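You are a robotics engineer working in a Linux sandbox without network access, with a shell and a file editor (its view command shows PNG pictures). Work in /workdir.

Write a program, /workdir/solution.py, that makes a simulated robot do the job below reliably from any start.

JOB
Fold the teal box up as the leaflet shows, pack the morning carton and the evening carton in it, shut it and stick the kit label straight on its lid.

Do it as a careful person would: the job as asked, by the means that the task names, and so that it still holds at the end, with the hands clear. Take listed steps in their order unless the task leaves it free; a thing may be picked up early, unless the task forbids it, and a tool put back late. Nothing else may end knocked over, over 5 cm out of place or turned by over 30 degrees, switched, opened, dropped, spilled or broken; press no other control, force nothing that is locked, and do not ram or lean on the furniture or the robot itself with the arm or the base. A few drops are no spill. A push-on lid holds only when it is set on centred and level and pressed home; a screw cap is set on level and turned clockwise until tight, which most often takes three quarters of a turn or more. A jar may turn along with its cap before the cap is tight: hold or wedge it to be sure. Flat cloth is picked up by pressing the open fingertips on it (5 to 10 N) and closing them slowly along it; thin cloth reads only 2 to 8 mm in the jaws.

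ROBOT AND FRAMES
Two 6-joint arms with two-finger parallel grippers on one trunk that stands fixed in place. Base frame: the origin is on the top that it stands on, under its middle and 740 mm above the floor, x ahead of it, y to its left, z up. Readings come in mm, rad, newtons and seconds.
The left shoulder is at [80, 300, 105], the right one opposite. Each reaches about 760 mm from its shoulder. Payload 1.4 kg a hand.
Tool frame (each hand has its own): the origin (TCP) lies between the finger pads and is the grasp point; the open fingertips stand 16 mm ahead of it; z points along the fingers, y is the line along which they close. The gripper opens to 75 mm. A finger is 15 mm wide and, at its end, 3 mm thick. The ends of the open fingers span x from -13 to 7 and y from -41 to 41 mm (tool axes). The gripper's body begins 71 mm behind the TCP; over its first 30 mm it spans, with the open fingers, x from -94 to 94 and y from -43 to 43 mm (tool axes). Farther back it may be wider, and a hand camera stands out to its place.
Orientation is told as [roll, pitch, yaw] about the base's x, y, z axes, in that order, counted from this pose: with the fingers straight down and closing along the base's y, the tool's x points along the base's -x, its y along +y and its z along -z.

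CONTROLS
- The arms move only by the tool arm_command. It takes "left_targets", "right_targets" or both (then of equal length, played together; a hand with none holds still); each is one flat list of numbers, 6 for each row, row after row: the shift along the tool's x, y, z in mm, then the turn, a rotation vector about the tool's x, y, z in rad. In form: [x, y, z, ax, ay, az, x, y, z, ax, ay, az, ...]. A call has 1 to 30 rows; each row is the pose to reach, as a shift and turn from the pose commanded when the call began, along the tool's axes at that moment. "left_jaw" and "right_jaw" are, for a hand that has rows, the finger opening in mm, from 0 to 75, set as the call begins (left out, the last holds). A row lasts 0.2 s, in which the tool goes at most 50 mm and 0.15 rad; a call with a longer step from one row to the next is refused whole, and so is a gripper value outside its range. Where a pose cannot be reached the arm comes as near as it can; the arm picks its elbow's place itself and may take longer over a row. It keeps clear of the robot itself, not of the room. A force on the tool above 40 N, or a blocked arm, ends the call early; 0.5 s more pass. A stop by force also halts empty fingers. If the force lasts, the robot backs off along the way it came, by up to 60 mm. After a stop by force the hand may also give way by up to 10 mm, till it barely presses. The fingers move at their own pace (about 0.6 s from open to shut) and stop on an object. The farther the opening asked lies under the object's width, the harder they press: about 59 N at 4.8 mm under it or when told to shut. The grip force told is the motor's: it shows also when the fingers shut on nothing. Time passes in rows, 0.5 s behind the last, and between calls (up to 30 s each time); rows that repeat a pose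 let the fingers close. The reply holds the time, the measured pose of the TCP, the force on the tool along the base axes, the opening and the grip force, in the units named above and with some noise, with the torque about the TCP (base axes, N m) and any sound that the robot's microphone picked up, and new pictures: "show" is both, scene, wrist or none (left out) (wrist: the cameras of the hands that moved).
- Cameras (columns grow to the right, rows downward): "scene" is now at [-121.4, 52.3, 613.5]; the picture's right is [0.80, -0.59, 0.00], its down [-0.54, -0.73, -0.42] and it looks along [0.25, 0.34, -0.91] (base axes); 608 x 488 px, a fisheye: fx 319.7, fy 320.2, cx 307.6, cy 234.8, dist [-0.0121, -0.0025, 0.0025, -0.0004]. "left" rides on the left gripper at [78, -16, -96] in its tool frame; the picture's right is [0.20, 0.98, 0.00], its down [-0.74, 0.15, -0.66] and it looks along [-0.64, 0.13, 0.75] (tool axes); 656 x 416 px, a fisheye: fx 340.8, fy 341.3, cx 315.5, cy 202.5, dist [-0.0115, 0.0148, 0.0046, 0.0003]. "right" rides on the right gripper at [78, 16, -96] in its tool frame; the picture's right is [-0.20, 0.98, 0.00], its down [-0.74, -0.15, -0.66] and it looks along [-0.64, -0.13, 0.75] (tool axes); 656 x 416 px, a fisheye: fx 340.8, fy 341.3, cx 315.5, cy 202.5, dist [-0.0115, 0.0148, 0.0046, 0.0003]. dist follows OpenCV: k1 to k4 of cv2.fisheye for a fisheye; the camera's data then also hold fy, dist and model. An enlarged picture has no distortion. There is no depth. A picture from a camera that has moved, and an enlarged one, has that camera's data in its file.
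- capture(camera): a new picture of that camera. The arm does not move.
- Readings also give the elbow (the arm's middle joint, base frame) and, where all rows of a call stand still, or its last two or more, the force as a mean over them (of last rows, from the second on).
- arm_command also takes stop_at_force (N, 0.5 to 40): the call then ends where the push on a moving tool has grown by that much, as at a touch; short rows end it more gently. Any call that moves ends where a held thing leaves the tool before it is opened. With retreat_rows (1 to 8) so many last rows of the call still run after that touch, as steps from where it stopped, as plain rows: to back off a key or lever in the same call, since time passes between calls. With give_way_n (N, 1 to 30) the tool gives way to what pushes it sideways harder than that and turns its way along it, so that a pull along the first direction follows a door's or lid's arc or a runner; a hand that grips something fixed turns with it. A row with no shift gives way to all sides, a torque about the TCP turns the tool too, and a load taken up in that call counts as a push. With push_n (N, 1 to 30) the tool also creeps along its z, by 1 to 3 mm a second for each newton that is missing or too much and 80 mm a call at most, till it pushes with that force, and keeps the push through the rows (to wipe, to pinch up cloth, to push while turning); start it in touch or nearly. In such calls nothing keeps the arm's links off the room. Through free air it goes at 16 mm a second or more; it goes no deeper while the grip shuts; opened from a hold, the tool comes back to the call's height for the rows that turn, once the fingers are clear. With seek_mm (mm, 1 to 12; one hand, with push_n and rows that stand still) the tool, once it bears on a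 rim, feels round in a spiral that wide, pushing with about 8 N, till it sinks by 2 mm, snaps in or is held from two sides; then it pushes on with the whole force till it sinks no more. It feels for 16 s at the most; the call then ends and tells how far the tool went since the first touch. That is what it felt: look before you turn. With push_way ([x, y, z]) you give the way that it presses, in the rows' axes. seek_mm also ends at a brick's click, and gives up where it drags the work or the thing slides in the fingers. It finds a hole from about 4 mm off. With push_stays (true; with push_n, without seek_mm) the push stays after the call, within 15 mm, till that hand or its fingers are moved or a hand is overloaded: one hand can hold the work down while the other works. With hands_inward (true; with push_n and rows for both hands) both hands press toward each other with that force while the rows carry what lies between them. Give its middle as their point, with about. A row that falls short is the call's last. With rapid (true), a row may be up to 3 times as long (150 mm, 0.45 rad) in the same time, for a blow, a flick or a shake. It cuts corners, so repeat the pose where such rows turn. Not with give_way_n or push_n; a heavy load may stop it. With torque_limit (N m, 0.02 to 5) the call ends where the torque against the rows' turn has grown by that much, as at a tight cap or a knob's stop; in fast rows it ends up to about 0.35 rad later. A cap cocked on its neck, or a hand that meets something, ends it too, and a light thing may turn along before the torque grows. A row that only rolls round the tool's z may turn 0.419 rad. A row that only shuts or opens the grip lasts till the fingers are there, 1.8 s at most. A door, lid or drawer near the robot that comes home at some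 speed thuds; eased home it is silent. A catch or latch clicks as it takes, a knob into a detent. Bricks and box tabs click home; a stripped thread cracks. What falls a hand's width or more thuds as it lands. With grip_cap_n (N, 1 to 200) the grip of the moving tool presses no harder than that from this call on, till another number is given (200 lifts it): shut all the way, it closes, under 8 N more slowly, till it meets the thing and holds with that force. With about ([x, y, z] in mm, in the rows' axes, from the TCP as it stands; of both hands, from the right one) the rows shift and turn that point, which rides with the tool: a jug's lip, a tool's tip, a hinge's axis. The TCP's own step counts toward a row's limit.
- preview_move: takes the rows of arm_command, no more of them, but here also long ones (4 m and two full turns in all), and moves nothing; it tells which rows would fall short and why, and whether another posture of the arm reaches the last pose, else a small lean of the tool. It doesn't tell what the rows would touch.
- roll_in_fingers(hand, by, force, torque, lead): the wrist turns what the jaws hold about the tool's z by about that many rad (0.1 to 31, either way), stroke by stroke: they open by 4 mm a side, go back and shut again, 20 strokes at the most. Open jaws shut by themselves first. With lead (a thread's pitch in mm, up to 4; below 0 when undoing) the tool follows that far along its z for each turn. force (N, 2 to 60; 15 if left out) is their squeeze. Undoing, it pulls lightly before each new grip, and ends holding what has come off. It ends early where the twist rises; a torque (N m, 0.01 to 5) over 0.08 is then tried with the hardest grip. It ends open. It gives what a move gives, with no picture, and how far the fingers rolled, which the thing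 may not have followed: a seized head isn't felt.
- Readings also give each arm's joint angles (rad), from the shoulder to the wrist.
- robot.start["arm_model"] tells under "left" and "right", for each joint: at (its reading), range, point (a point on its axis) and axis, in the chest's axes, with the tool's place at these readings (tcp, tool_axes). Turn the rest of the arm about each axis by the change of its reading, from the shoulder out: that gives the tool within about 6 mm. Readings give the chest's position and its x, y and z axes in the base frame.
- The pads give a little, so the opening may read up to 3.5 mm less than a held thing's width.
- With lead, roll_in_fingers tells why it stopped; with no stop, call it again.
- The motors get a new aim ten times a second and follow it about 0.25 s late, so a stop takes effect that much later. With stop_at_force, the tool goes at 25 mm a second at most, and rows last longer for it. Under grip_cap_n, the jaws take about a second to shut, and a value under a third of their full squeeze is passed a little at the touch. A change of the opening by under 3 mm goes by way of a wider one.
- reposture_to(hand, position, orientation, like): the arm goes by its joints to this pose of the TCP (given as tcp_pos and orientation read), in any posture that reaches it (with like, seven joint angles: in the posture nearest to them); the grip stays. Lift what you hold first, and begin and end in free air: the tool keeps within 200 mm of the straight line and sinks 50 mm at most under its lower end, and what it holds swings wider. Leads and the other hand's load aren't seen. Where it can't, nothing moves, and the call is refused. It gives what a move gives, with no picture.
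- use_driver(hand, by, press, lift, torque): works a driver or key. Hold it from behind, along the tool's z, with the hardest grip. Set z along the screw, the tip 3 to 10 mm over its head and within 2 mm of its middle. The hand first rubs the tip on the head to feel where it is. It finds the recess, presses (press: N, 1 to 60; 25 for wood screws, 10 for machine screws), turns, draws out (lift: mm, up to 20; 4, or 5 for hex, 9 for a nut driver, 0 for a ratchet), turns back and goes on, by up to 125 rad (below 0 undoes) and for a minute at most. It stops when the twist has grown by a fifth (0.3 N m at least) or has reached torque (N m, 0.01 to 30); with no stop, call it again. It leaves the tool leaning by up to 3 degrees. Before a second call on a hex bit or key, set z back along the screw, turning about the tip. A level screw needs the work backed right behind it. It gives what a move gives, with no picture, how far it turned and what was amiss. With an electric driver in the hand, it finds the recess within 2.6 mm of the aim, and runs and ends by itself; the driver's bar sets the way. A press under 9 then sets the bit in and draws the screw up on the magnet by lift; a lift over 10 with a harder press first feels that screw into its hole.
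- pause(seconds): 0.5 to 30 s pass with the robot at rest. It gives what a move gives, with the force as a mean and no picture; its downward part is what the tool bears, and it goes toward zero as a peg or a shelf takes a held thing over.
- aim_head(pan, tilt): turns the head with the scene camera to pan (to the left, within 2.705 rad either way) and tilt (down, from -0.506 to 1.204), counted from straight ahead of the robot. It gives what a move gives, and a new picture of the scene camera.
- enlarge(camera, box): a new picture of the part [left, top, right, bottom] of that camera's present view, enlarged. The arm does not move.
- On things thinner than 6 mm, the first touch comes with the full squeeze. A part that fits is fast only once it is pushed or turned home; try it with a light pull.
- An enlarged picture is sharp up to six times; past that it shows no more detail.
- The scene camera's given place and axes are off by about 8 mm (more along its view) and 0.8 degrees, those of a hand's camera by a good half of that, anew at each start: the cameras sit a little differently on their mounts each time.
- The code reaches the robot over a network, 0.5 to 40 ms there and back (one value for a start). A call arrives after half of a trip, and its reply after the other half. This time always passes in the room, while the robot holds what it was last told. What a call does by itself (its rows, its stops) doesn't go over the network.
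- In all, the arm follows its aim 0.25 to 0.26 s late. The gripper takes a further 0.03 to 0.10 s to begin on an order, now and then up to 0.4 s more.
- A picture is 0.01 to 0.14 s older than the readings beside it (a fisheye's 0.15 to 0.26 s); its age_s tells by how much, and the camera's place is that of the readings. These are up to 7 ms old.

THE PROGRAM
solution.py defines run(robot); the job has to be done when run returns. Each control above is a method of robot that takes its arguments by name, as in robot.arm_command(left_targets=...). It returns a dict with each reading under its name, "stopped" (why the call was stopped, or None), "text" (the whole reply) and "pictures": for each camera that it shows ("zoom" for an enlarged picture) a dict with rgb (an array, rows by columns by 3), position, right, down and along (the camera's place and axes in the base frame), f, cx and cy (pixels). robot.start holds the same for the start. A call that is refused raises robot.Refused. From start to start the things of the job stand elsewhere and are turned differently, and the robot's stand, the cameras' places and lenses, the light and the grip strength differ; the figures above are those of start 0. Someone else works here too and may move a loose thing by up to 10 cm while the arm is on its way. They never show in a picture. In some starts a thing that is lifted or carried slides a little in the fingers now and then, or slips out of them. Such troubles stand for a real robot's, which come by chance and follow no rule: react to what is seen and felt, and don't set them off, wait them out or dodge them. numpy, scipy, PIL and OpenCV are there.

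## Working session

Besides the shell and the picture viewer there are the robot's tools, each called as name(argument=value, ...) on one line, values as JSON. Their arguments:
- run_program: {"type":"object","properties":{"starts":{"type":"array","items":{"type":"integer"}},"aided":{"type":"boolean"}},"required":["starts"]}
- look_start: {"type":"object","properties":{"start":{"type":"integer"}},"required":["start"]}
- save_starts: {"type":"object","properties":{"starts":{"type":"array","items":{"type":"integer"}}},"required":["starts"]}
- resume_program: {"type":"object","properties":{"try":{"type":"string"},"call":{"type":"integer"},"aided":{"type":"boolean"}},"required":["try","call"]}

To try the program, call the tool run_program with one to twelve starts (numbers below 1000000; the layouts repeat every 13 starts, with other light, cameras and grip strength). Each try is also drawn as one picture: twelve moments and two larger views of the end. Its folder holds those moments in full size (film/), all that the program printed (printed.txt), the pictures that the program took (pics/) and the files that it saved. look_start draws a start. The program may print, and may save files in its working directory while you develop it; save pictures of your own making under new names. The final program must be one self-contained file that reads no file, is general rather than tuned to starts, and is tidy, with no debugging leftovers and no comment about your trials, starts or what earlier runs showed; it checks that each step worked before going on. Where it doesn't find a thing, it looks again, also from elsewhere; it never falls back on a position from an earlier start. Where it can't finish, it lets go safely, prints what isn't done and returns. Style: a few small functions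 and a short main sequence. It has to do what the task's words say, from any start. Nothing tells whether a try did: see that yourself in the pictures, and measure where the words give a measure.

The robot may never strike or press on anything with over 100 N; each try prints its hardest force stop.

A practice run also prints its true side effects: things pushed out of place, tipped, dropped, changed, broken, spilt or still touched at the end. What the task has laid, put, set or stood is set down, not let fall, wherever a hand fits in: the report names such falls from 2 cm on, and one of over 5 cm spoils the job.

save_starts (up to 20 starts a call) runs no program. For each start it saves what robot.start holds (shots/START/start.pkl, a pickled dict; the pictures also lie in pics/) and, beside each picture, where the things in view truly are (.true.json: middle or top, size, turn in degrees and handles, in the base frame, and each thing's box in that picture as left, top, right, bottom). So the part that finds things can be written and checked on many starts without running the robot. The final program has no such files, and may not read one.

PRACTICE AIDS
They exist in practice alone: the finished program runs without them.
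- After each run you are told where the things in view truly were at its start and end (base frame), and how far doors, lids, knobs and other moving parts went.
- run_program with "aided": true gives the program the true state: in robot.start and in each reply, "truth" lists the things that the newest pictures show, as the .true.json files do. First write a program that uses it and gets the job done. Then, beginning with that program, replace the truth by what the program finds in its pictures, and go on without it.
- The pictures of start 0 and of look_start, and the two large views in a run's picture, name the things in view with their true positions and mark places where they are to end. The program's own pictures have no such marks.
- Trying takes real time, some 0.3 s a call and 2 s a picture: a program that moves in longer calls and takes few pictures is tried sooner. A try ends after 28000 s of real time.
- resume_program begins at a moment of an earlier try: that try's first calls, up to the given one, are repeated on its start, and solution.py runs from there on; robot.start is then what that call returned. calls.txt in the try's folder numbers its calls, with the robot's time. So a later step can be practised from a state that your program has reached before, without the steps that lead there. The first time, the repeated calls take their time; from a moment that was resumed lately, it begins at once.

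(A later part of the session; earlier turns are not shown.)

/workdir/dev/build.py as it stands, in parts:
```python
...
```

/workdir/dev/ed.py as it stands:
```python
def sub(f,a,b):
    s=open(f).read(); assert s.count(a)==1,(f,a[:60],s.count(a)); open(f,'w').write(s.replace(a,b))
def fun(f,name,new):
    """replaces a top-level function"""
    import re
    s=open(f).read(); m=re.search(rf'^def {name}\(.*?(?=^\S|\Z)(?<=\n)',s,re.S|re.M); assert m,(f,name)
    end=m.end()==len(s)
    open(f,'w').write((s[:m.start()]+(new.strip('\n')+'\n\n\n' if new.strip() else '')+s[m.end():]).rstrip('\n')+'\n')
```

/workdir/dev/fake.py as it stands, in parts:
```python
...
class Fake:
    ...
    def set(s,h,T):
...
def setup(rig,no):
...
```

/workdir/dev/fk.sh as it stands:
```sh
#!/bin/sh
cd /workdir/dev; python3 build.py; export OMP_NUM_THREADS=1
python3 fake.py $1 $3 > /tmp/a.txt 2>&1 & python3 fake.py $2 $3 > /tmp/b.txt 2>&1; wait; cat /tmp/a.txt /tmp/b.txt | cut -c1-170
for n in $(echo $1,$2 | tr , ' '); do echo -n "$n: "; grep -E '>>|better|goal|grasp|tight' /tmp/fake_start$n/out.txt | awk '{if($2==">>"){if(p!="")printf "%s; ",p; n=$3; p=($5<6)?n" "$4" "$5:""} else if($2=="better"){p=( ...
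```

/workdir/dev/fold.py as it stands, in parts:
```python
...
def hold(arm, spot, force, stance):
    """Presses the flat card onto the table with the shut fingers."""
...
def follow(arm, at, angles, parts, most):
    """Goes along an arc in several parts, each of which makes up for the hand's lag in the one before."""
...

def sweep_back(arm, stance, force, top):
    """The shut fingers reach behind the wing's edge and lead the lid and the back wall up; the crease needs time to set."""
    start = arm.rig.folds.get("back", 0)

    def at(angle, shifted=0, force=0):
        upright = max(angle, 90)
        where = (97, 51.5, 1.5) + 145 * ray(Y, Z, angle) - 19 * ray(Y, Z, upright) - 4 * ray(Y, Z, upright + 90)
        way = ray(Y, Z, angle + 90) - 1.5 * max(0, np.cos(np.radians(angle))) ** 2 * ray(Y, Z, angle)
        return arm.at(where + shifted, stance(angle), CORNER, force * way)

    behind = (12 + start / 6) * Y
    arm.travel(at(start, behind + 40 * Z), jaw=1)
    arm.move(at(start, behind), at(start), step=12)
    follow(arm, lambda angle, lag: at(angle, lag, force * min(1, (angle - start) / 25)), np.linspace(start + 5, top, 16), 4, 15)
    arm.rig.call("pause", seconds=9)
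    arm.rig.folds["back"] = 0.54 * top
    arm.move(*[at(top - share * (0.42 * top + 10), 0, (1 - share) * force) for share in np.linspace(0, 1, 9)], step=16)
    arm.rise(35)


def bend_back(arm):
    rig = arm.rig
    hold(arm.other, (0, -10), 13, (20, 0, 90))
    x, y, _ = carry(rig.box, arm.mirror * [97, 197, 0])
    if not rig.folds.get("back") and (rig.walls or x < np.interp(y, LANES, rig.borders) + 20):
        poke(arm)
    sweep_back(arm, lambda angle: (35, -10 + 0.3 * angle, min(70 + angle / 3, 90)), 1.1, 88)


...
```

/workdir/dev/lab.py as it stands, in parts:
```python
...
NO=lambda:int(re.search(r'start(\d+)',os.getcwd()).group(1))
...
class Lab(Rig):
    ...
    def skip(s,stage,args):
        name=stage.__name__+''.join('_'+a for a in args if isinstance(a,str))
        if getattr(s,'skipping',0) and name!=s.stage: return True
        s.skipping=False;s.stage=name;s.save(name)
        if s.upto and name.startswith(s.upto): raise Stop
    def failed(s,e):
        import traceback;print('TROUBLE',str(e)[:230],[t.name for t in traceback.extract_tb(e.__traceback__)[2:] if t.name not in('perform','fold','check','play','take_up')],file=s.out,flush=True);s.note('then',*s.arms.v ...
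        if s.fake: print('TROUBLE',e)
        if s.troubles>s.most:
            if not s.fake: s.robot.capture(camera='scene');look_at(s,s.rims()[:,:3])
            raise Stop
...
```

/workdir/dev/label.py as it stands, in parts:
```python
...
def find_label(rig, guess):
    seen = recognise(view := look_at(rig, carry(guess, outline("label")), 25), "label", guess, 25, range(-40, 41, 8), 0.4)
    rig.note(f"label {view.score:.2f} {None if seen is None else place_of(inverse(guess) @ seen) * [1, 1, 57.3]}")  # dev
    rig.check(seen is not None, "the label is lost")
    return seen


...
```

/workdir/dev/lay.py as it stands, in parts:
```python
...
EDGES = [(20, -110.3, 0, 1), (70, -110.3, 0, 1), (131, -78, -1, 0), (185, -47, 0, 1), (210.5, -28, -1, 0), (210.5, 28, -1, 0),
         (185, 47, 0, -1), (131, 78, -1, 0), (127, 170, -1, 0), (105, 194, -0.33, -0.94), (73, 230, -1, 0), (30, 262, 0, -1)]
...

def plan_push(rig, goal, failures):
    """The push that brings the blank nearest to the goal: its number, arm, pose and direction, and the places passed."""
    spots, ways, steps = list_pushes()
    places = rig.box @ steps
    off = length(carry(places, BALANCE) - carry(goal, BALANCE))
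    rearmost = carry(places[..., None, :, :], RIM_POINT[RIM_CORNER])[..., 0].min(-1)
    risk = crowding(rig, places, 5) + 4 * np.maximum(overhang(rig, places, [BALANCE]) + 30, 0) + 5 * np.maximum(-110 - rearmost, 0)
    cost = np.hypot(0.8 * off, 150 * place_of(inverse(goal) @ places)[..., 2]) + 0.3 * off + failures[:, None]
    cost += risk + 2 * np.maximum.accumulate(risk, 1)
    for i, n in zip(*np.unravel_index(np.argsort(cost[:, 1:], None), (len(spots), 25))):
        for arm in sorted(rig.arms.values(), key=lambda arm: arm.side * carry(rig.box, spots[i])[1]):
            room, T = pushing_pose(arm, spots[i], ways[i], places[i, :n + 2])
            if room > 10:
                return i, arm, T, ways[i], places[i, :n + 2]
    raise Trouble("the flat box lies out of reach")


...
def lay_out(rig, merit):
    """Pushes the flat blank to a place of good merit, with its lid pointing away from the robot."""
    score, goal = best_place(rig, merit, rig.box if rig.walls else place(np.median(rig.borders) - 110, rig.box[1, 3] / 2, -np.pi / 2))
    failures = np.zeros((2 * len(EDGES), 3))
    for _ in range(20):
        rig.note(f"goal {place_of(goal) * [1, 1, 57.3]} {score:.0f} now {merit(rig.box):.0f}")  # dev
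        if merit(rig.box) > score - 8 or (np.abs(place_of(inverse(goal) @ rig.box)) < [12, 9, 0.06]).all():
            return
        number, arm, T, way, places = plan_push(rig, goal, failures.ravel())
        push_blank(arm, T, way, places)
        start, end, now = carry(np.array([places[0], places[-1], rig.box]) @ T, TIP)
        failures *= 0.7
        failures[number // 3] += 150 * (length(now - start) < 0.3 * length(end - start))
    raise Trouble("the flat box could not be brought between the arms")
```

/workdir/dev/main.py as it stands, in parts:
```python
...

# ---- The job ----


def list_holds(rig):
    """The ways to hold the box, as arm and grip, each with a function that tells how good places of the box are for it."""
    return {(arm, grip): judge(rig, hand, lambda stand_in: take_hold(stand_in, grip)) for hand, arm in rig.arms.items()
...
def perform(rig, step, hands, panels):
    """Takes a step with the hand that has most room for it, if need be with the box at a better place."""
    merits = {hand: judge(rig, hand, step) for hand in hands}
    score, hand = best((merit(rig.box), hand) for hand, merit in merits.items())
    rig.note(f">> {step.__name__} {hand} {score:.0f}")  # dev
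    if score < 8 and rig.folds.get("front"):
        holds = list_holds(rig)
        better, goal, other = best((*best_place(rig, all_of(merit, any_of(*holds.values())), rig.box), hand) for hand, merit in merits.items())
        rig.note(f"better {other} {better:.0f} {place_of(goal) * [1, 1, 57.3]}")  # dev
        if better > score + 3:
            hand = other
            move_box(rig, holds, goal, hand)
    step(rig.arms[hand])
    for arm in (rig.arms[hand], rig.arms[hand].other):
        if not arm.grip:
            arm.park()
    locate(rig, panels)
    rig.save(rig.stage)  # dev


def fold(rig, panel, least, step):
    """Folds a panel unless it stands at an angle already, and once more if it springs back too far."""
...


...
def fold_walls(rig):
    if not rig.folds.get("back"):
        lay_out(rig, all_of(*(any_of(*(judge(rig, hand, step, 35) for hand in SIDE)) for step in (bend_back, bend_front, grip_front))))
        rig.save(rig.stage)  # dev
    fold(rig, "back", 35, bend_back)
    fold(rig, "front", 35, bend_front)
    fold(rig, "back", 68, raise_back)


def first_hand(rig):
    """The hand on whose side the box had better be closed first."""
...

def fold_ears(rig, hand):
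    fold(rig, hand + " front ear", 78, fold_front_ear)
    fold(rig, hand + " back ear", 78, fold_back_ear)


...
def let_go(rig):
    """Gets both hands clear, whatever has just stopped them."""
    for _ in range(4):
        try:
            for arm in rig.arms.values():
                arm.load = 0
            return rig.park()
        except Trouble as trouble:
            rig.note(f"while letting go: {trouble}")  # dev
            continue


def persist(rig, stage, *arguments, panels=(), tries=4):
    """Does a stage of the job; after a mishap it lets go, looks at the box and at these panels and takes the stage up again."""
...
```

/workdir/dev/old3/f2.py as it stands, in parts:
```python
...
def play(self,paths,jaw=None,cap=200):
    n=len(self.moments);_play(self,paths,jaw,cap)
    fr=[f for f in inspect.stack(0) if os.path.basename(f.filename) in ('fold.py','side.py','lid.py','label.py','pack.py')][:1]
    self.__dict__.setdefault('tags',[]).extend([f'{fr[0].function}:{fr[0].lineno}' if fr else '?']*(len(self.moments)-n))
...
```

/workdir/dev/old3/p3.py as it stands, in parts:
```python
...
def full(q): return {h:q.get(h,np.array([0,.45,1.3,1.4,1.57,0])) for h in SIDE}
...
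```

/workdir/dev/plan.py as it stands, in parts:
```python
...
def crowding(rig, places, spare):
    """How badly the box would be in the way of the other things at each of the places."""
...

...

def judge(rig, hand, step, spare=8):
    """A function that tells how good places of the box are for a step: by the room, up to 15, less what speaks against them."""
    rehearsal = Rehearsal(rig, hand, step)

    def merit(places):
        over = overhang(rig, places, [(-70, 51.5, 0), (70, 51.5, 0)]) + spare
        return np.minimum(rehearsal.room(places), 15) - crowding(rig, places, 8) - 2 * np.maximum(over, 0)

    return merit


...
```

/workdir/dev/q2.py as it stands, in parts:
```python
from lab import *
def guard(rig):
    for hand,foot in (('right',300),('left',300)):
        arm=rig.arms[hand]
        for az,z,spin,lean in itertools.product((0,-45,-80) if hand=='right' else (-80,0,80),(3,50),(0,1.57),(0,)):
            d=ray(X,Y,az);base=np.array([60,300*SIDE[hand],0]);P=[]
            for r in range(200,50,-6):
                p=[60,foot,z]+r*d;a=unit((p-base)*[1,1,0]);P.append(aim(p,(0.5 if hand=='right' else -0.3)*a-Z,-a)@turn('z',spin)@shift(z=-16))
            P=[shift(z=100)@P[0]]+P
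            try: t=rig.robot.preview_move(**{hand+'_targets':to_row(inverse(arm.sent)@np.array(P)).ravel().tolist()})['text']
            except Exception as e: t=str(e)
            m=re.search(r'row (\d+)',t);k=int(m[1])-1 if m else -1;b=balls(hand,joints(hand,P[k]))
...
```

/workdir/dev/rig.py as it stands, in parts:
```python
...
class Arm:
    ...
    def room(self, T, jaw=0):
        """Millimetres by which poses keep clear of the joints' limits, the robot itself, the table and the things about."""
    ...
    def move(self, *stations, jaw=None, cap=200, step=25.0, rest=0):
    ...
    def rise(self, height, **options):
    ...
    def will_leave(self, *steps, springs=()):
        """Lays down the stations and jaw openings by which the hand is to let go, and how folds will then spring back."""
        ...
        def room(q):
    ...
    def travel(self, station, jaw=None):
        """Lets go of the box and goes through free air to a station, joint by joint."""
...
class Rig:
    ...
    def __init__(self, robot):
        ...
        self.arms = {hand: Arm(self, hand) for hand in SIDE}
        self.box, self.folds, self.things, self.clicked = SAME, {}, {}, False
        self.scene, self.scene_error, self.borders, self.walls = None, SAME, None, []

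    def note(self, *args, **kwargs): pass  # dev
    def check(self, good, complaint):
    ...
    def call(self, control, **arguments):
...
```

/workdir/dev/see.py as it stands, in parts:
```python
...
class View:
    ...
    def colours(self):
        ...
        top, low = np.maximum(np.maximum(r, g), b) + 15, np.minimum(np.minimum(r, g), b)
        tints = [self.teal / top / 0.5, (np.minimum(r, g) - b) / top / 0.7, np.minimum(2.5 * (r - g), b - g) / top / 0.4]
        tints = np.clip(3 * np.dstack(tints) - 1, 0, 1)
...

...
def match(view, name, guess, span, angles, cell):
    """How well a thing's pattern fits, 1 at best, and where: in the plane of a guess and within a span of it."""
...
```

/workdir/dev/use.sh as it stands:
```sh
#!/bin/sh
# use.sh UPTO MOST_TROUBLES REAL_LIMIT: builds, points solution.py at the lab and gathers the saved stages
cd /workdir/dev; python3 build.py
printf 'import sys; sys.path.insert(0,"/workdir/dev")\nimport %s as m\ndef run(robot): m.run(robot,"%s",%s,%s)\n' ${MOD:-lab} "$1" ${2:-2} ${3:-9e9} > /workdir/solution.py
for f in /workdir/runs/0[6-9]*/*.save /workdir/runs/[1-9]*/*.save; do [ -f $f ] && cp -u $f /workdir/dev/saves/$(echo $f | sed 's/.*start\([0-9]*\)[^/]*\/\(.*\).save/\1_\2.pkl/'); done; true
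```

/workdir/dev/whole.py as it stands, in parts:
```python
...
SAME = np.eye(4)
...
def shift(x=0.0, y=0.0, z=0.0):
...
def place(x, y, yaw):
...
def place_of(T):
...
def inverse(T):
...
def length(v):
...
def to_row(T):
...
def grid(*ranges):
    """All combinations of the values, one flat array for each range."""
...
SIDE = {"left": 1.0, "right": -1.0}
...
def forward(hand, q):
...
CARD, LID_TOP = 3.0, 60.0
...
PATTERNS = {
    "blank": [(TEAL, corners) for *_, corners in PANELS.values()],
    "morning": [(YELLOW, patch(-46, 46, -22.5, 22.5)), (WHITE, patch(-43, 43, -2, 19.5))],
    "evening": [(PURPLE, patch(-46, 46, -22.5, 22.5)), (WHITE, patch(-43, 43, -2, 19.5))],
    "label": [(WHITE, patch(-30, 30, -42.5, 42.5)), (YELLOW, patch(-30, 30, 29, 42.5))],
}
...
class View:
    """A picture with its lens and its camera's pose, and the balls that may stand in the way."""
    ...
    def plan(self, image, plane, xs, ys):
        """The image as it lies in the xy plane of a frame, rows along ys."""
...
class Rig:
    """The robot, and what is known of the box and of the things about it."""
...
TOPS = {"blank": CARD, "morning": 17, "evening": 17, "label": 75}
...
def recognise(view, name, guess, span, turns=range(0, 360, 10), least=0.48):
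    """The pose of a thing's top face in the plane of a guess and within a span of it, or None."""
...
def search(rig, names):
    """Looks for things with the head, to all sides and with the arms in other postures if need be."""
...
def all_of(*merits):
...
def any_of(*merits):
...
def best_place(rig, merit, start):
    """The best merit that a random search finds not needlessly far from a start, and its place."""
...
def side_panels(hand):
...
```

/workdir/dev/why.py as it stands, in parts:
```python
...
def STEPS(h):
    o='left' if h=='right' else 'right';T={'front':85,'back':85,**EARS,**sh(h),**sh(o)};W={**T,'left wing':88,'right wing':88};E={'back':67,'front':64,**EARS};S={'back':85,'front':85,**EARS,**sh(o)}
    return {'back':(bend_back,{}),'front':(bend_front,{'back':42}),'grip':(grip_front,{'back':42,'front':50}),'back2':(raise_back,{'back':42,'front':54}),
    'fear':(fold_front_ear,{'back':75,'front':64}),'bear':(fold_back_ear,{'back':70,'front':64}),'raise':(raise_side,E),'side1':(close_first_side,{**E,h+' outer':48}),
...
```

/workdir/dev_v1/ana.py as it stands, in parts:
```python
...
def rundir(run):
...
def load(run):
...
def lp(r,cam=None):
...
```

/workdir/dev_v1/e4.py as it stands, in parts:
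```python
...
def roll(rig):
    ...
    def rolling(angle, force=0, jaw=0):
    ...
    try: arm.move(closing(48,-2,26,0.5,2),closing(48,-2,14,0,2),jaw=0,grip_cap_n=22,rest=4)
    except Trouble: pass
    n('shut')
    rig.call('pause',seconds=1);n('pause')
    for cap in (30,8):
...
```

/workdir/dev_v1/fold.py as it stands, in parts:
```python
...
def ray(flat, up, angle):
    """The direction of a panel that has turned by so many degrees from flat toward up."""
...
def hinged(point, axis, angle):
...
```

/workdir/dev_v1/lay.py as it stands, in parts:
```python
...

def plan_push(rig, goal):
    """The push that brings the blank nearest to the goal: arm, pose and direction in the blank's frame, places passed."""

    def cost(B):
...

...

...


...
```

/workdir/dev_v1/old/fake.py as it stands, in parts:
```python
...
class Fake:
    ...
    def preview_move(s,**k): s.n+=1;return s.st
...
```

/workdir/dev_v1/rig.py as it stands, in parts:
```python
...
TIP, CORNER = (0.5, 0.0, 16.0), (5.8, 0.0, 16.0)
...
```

View /workdir/pics/m.png

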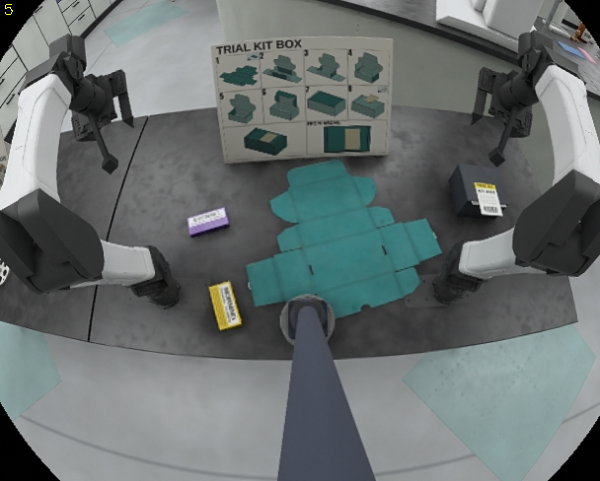

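```bash
cd /workdir/dev
cat > v4.py <<'E'
from ana import *
from whole import *
import re
np.set_printoptions(precision=2,suppress=True)
def fill(view,name,T):
    xs=np.arange(-60,60.);seen=view.plan(view.colours,T,xs,xs);want=np.full(seen.shape[:2],9,np.uint8)
    for c,k in PATTERNS[name]: cv2.fillConvexPoly(want,np.int32(k)+60,c)
    return [seen[want==c,c].mean() for c,_ in PATTERNS[name]]
for r in sys.argv[1:]:
    L=load(r);o=[]
    for m in re.finditer(r'\[(\d+)\] search (\w+) (\S+) \[(.*)\]',open(rundir(r)+'/out.txt').read()):
        if m[2]=='blank' or int(m[1])>44: continue
        x,y,a=map(float,m[4].split());v=View(lp(L[int(m[1])]));T=recognise(v,m[2],place(x,y,0)@shift(z=TOPS[m[2]]),45,least=0)
        o.append(f'{m[1]}{m[2][0]} {v.score:.2f}'+''.join(f'/{f:.2f}' for f in fill(v,m[2],T)))
    print(r,'; '.join(o))
E
python3 v4.py 66_1 66_0 66_5 66_7 66_10 66_12 66_4 67_17 67_30 67_43 60_3
```

```text
66_1 7m 0.58/0.68/0.81; 8e 0.34/0.42/0.87; 9l 0.76/0.90/0.95; 13e 0.42/0.51/0.97; 17e 0.31/0.00/0.84; 21e 0.38/0.46/0.93; 25e 0.43/0.53/0.97; 29e 0.15/0.00/0.99; 33e 0.37/0.54/0.97; 37e 0.40/0.57/0.99; 41e 0.32/0.00/0.90
66_0 7m 0.78/0.97/0.73; 8e 0.84/0.92/0.81; 9l 0.30/0.97/0.00; 13l 0.84/0.92/0.89
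66_5 7m 0.82/0.97/0.77; 8e 0.85/0.89/0.83; 9l 0.42/0.22/1.00; 13l 0.65/0.95/0.96
66_7 7m 0.68/0.97/0.69; 8e 0.79/0.94/0.76; 9l 0.62/0.86/0.88
66_10 7m 0.70/0.90/0.83; 8e 0.83/0.95/0.78; 9l 0.84/0.90/0.95
66_12 7m 0.74/0.97/0.75; 8e 0.87/0.97/0.83; 9l 0.34/0.22/1.00; 13l 0.65/0.95/0.96
66_4 7m 0.86/0.97/0.77; 8e 0.58/0.72/0.95; 9l 0.85/0.92/0.93
67_17 7m 0.84/0.95/0.77; 8e 0.56/0.74/0.94; 9l 0.87/0.92/0.93
67_30 7m 0.83/0.96/0.78; 8e 0.63/0.80/0.94; 9l 0.85/0.92/0.93
67_43 7m 0.84/0.97/0.78; 8e 0.54/0.67/0.94; 9l 0.88/0.92/0.93
60_3 7m 0.75/0.96/0.76; 8e 0.85/0.96/0.84; 9l 0.28/0.96/0.00; 11l 0.27/0.96/0.00; 13l 0.30/0.98/0.00; 17l 0.61/0.96/0.96
```

```bash
cd /workdir/dev; python3 - <<'E'
from ed import *
sub('see.py','b - g) / top / 0.4]','b - g) / top / 0.3]')
fun('find.py','recognise','''
def recognise(view, name, guess, span, turns=range(0, 360, 10)):
    """The pose of a thing's top face in the plane of a guess and within a span of it, or None."""
    cell = 7 if name == "blank" else 3
    score, T = match(view, name, match(view, name, guess, span, turns, cell)[1], 2 * cell, range(-7, 8), cell / 3)
    steps, drawn = np.arange(-270.0, 270), np.full((540, 540), 255, np.uint8)
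    for colour, corners in PATTERNS[name]:
        cv2.fillConvexPoly(drawn, np.int32(corners) + 270, colour)
    seen = view.plan(view.colours, T, steps, steps)
    shown = min(seen[drawn == colour, colour].mean() for colour in dict(PATTERNS[name]))
    view.score = score + round(shown, 1) * 100  # dev
    return T if score > 0.35 and shown > 0.5 else None
''')
sub('label.py','range(-40, 41, 8), 0.4)','range(-40, 41, 8))')
sub('rig.py','self.box, self.folds, self.things, self.clicked = SAME, {}, {}, False','self.box, self.folds, self.things, self.mishaps, self.clicked = SAME, {}, {}, [], False')
sub('plan.py','''def judge(rig,''','''def ill_luck(rig, attempt, places):
    """How often an attempt has gone wrong with the box at about each of the places."""
    return sum(np.exp(-length(place_of(inverse(B) @ places) / [30, 30, 0.2]) ** 2) for failed, B in rig.mishaps if failed == attempt)


def judge(rig,''')
sub('plan.py','''        return np.minimum(rehearsal.room(places), 15) - crowding(rig, places, 8) - 2 * np.maximum(over, 0)
''','''        against = crowding(rig, places, 8) + 2 * np.maximum(over, 0) + 6 * ill_luck(rig, (step, hand), places)
        return np.minimum(rehearsal.room(places), 15) - against
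''')
sub('lay.py','def plan_push(rig, goal, failures):','def plan_push(rig, goal):')
sub('lay.py',''' + 0.3 * off + failures[:, None]
    cost += risk + 2 * np.maximum.accumulate(risk, 1)''',''' + 0.3 * off
    cost += risk + 2 * np.maximum.accumulate(risk, 1) + [[150 * ill_luck(rig, i // 3, rig.box)] for i in range(len(spots))]''')
sub('lay.py','''return i, arm, T''','''return i // 3, arm, T''')
sub('lay.py','its number, arm, pose',"its spot's number, arm, pose")
sub('lay.py','''    failures = np.zeros((2 * len(EDGES), 3))
''','')
sub('lay.py','''plan_push(rig, goal, failures.ravel())
''','''plan_push(rig, goal)
        rig.mishaps.append((number, rig.box))
''')
sub('lay.py','''        failures *= 0.7
        failures[number // 3] += 150 * (length(now - start) < 0.3 * length(end - start))
''','''        if length(now - start) > 0.3 * length(end - start):
            rig.mishaps.pop()
''')
fun('fold.py','poke','''
def lift_lid(arm):
    """One open finger's corner presses against the wing's cut edge and takes it up from the table by friction."""
    point, outward = (CORNER[0], -22.5, CORNER[2]), ray(Y, X, 19)

    def at(angle, behind=0, force=0, lift=0):
        spot = (95, 51.5, 0) + 145 * ray(Y, Z, angle) + behind * outward
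        edge = shift(*arm.mirror * spot) @ hinged(0 * Z, "z", -19 * arm.side) @ hinged(0 * Z, "x", 0.5 * angle - 8)
        push = lift * ray(Y, Z, angle + 90) - force * ray(outward, Z, angle)
        return arm.at(0 * Z, (30, 0, 90), point, box=arm.rig.box @ edge)[0], arm.rig.box[:3, :3] @ (arm.mirror * push)

    hold(arm.other, (0, -10), 13, (25, 0, 90))
    arm.travel(at(14, 16), jaw=45)
    arm.move(*[at(angle, 8) for angle in (8, 4, 2, 1)], at(0, 7, 0, -2), at(0, 3, 1.5, -1.5), at(0, 0, 3.5, -1), at(0, 0, 5.5, -1), rest=1)
    arm.will_leave((at(32, 25), 45))
    arm.rig.note("bite", arm, point=point)  # dev
    arm.move(at(0, 0, 5.5, -0.5), *[at(a, 0, min(5.5, 7 - a / 10), min(1.2, a / 8)) for a in np.r_[0:2:0.4, 2:8:1.2, 8:41:2.5]])
    arm.rig.note("lifted", arm, point=point)  # dev
    arm.rig.check(length(arm.where(point)[1:] - [51.5, 0]) > 138, "the finger slipped off the card's edge")
    arm.rig.call("pause", seconds=4)
    arm.rig.folds["back"] = 18
    arm.move(*[at(20 + 20 * share, 0, 3 * share, share) for share in (0.8, 0.6, 0.4, 0.2, 0)], at(20, 9))
''')
fun('fold.py','sweep_back','''
def sweep_back(arm, stance, force, top):
    """The shut fingers reach behind the wing's edge and lead the lid and the back wall up; the crease needs time to set."""
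    start = arm.rig.folds.get("back") or 18

    def at(angle, shifted=0, force=0, bite=0):
        upright = max(angle, 90)
        where = (97, 51.5, 1.5) + 145 * ray(Y, Z, angle) - min(19, 1.5 * start) * ray(Y, Z, upright) - 4 * ray(Y, Z, upright + 90)
        push = force * ray(Y, Z, angle + 90) - bite * max(0, np.cos(np.radians(angle))) ** 2 * ray(Y, Z, angle)
        return arm.at(where + shifted, stance(angle), CORNER, push)

    behind = (12 + start / 6) * Y
    arm.travel(at(start, behind + 40 * Z), jaw=1)
    arm.move(at(start, behind), at(start), at(start, bite=2.6), step=12)
    follow(arm, lambda angle, lag: at(angle, lag, force * min(1, (angle - start) / 20), 2.6), np.linspace(start + 4, top, 16), 4, 15)
    arm.rig.call("pause", seconds=9)
    arm.rig.folds["back"] = 0.54 * top
    arm.move(*[at(top - share * (0.42 * top + 10), 0, (1 - share) * force) for share in np.linspace(0, 1, 9)], step=16)
    arm.rise(35)
''')
fun('fold.py','bend_back','''
def bend_back(arm):
    hold(arm.other, (0, -10), 13, (25, 0, 90))
    sweep_back(arm, lambda angle: (35, -10 + 0.3 * angle, min(70 + angle / 3, 90)), 1.1, 88)
''')
sub('main.py','''    step(rig.arms[hand])
''','''    rig.mishaps.append(((step, hand), rig.box))
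    step(rig.arms[hand])
    rig.mishaps.pop()
''')
sub('main.py','for step in (bend_back, bend_front','for step in (lift_lid, bend_back, bend_front')
sub('main.py','''    fold(rig, "back", 35, bend_back)
''','''    fold(rig, "back", 13, lift_lid)
    fold(rig, "back", 35, bend_back)
''')
sub('why.py',"return {'back':","return {'lift':(lift_lid,{}),'back':")
E
python3 build.py; python3 v4.py 66_1 67_43; python3 why.py 4 lift,back,front,grip 133,-89,-75 140,-60,-90; python3 why.py 6 lift,back,front,grip 149,-120,-121 140,-60,-90
```

```text
4 lift l 133,-89,-75 c14 
4 lift l 140,-60,-90 c56 
4 lift r 133,-89,-75 c14 
4 lift r 140,-60,-90 c56 
4 back l 133,-89,-75 c14 arms 4 sweep_back+13
4 back l 140,-60,-90 c56 arms -7 sweep_back+13
4 back r 133,-89,-75 c14 arms -2 sweep_back+13; rthing265 2 sweep_back+12
4 back r 140,-60,-90 c56 arms -8 sweep_back+13
4 front l 133,-89,-75 lpole 3 bend_front+23
4 front l 140,-60,-90 lpole 6 bend_front+23
4 front r 133,-89,-75 rbody -24 bend_front+23
4 front r 140,-60,-90 rbody -3 bend_front+23
4 grip l 133,-89,-75 lpole -25 grip_front+8
4 grip l 140,-60,-90 lpole -7 grip_front+8
4 grip r 133,-89,-75 rbody -48 grip_front+7
4 grip r 140,-60,-90 rbody -51 grip_front+13
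6 lift l 149,-120,-121 c16 rbody -17 hold+7
6 lift l 140,-60,-90 c51 
6 lift r 149,-120,-121 c16 rbody -11 lift_lid+15
6 lift r 140,-60,-90 c51 
6 back l 149,-120,-121 c16 lJ3- -77 sweep_back+12; lled -65 sweep_back+12; rbody -17 hold+7
6 back l 140,-60,-90 c51 arms -7 sweep_back+13
6 back r 149,-120,-121 c16 rbody -10 sweep_back+13; rthing75 -0 sweep_back+12
6 back r 140,-60,-90 c51 arms -8 sweep_back+13
6 front l 149,-120,-121 lJ3- -77 bend_front+17; lled -65 bend_front+17
6 front l 140,-60,-90 c2 lpole 6 bend_front+23
6 front r 149,-120,-121 rbody -4 bend_front+21; rJ1+ 5 bend_front+17
6 front r 140,-60,-90 c2 rbody -3 bend_front+23
6 grip l 149,-120,-121 
6 grip l 140,-60,-90 c2 lpole -7 grip_front+8
6 grip r 149,-120,-121 rJ1+ -33 grip_front+6; rled -21 grip_front+6; rbody -15 grip_front+12
6 grip r 140,-60,-90 c2 rbody -51 grip_front+13Traceback (most recent call last):
  File "/workdir/dev/v4.py", line 13, in <module>
    x,y,a=map(float,m[4].split());v=View(lp(L[int(m[1])]));T=recognise(v,m[2],place(x,y,0)@shift(z=TOPS[m[2]]),45,least=0)
                                                             ~~~~~~~~~^^^^^^^^^^^^^^^^^^^^^^^^^^^^^^^^^^^^^^^^^^^^^^^^^^^^
TypeError: recognise() got an unexpected keyword argument 'least'
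```

```bash
cd /workdir/dev; sed -i 's/,45,least=0)/,45)/; s/+.*join(f.\/{f:.2f}. for f in fill(v,m\[2\],T)))/+("" if T is not None else "X"))/' v4.py; python3 - <<'E'
from ed import *
sub('fold.py','''    hold(arm.other, (0, -10), 13, (25, 0, 90))
    sweep_back''','''    hold(arm.other, (20, -10), 13, (25, 0, 90))
    sweep_back''')
E
python3 build.py; python3 v4.py 66_1 67_43; cat > scan.py <<'E'
from why import *
import time
for no in map(int,sys.argv[1].split(',')):
    rig=Rig(R);fake.setup(rig,no);t=time.time()
    M=[[judge(rig,h,s,35) for h in SIDE] for s in (lift_lid,bend_back,bend_front,grip_front)]
    m=all_of(*(any_of(*k) for k in M));print(no,[ (round(s),np.round(place_of(B)*[1,1,57.3])) for s,B in (best_place(rig,m,rig.box) for _ in range(2))],round(time.time()-t))
    P=place(*grid(np.arange(90,260,10),np.arange(-160,200,20),np.radians(np.arange(-150,-29,8))));P=P[crowding(rig,P,8)<12]
    S=np.concatenate([m(p) for p in np.array_split(P,8)])
    for i in np.argsort(-S)[:4]: print('  ',np.round(place_of(P[i])*[1,1,57.3]),[[round(float(f(P[i]))) for f in k] for k in M])
E
OMP_NUM_THREADS=1 python3 scan.py 4,6,11
```

```text
66_1 7m 70.58; 8e 50.39X; 9l 90.76; 13e 70.65; 17e 0.31X; 21e 60.49; 25e 70.67; 29e 0.15X; 33e 60.47; 37e 70.62; 41e 0.32X
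67_43 7m 80.84; 8e 90.74; 9l 90.88
4 [(13, array([153., -70., -47.])), (13, array([156., -72., -47.]))] 10
   [ 120.  -60. -118.] [[15, -33], [15, -7], [14, -11], [14, -34]]
   [ 120.  -40. -118.] [[15, -24], [12, -9], [12, -14], [15, -26]]
   [160. -80. -46.] [[15, -5], [15, -50], [-24, 12], [-29, 15]]
   [150. -60. -46.] [[12, 2], [11, -47], [-38, 15], [-15, 15]]
6 [(12, array([ 120.,  -55., -118.])), (13, array([ 132.,  -11., -114.]))] 10
   [130. -20. -62.] [[15, 13], [15, -5], [-18, 15], [-43, 15]]
   [ 120.  -60. -118.] [[15, -33], [15, -7], [14, -11], [14, -34]]
   [ 120.  -40. -118.] [[15, -24], [12, -9], [12, -14], [15, -26]]
   [160. -80. -46.] [[15, -4], [15, -50], [-24, 12], [-29, 15]]
11 [(13, array([ 134.,  -17., -102.])), (13, array([ 135.,  -13., -101.]))] 10
   [ 120.  -60. -118.] [[15, -33], [15, -7], [14, -11], [14, -34]]
   [ 130.  -20. -102.] [[15, 15], [12, 15], [12, 11], [13, -3]]
   [ 110.  -60. -118.] [[15, -42], [15, -11], [5, -22], [6, -43]]
   [ 140.    0. -102.] [[11, 11], [7, 11], [11, 5], [5, -10]]
```

```bash
cd /workdir/dev; python3 - <<'E'
from ed import *
fun('main.py','run','''
def fold_up(rig):
    persist(rig, get_bearings)
    persist(rig, fold_walls, panels=["base", "back", "front"], tries=8)
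    first, second = first_hand(rig)
    first, second = rig.__dict__.setdefault("order", (first, second))  # dev
    persist(rig, fold_ears, second, panels=ears(second))
    for hand, close in ((first, close_first_side), (second, close_second_side)):
        persist(rig, fold_side, hand, close, panels=side_panels(hand) + ears(hand), tries=6)


def run(robot):
    rig, undone = Rig(robot), ["folding the box up", "packing the cartons", "shutting the box", "sticking the label on"]
    try:
        fold_up(rig)
        del undone[0]
        persist(rig, pack_carton, "morning", CARD)
        persist(rig, pack_carton, "evening", CARD + TOPS["morning"])
        del undone[0]
        persist(rig, shut_box, panels=["lid", "tuck", "left wing", "right wing"])
        del undone[0]
        persist(rig, stick_label)
    except MISHAPS as mishap:
        print(f"Stopped: {mishap}. Not done: {', '.join(undone)}.")
''')
sub('main.py','''        except Trouble as trouble:
            rig.failed(trouble)  # dev
''','''        except MISHAPS:
            rig.failed()  # dev
''')
sub('main.py','''        except Trouble as trouble:
            rig.note(f"while letting go: {trouble}")  # dev
''','''        except Trouble:
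            rig.note(f"while letting go: {__import__('sys').exc_info()[1]}")  # dev
''')
sub('main.py','''# ---- The job ----
''','''# ---- The job ----

# A picture that shows something unforeseen may also leave the reckoning without an answer.
MISHAPS = (Trouble, ValueError, IndexError, cv2.error)
''')
fun('main.py','fold_ears','''
def ears(hand):
    return [hand + " front ear", hand + " back ear"]


def fold_ears(rig, hand):
    for ear, step in zip(ears(hand), (fold_front_ear, fold_back_ear)):
        fold(rig, ear, 78, step)
''')
sub('lab.py','''    def failed(s,e):
        import traceback;''','''    def failed(s):
        import traceback,sys;e=sys.exc_info()[1];''')
sub('lab.py',"        if s.upto and name","        if NO()==5 and name=='fold_walls' and not s.fake: guard(s)\n        if s.upto and name")
open('lab.py','a').write('''def guard(rig):
    for h,q0,V in (('right',[1.3,.49,1.5,.69,1.59,-.55],[{},{5:0.6},{2:1.3,3:.9},{1:.1,2:1.9,3:.9}]),('left',[1.1,-.12,2.26,1.37,1.36,-1.06],[{},{5:-1.7},{5:0},{5:1.06},{4:1.6},{3:1.2}])):
        a=rig.arms[h]
        for v in V:
            q=np.array([v.get(i,x) for i,x in enumerate(q0)]);Q=np.r_[np.linspace(a.q,q,8),[q+[.04*k,0,0,0,0,0] for k in range(1,14)]]
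            t=rig.robot.preview_move(**{h+'_targets':to_row(inverse(a.sent)@forward(h,Q)).ravel().tolist()})['text'];m=re.search(r'\\(row (\\d+): ([^;]*)',t)
            print('G',h,v,m and (round(Q[int(m[1])-1,0],2),m[2]),file=rig.out,flush=True)
''')
E
sh fk.sh 0 4 fold_ears | tail -8; sh use.sh "" 2 1100
```

```text
0 calls 52 time 150 box [240.  126.   -1.6]
4 calls 62 time 190 box [191.5 -69.8  -1. ]
0: 
4: tight24@[60]; 
```

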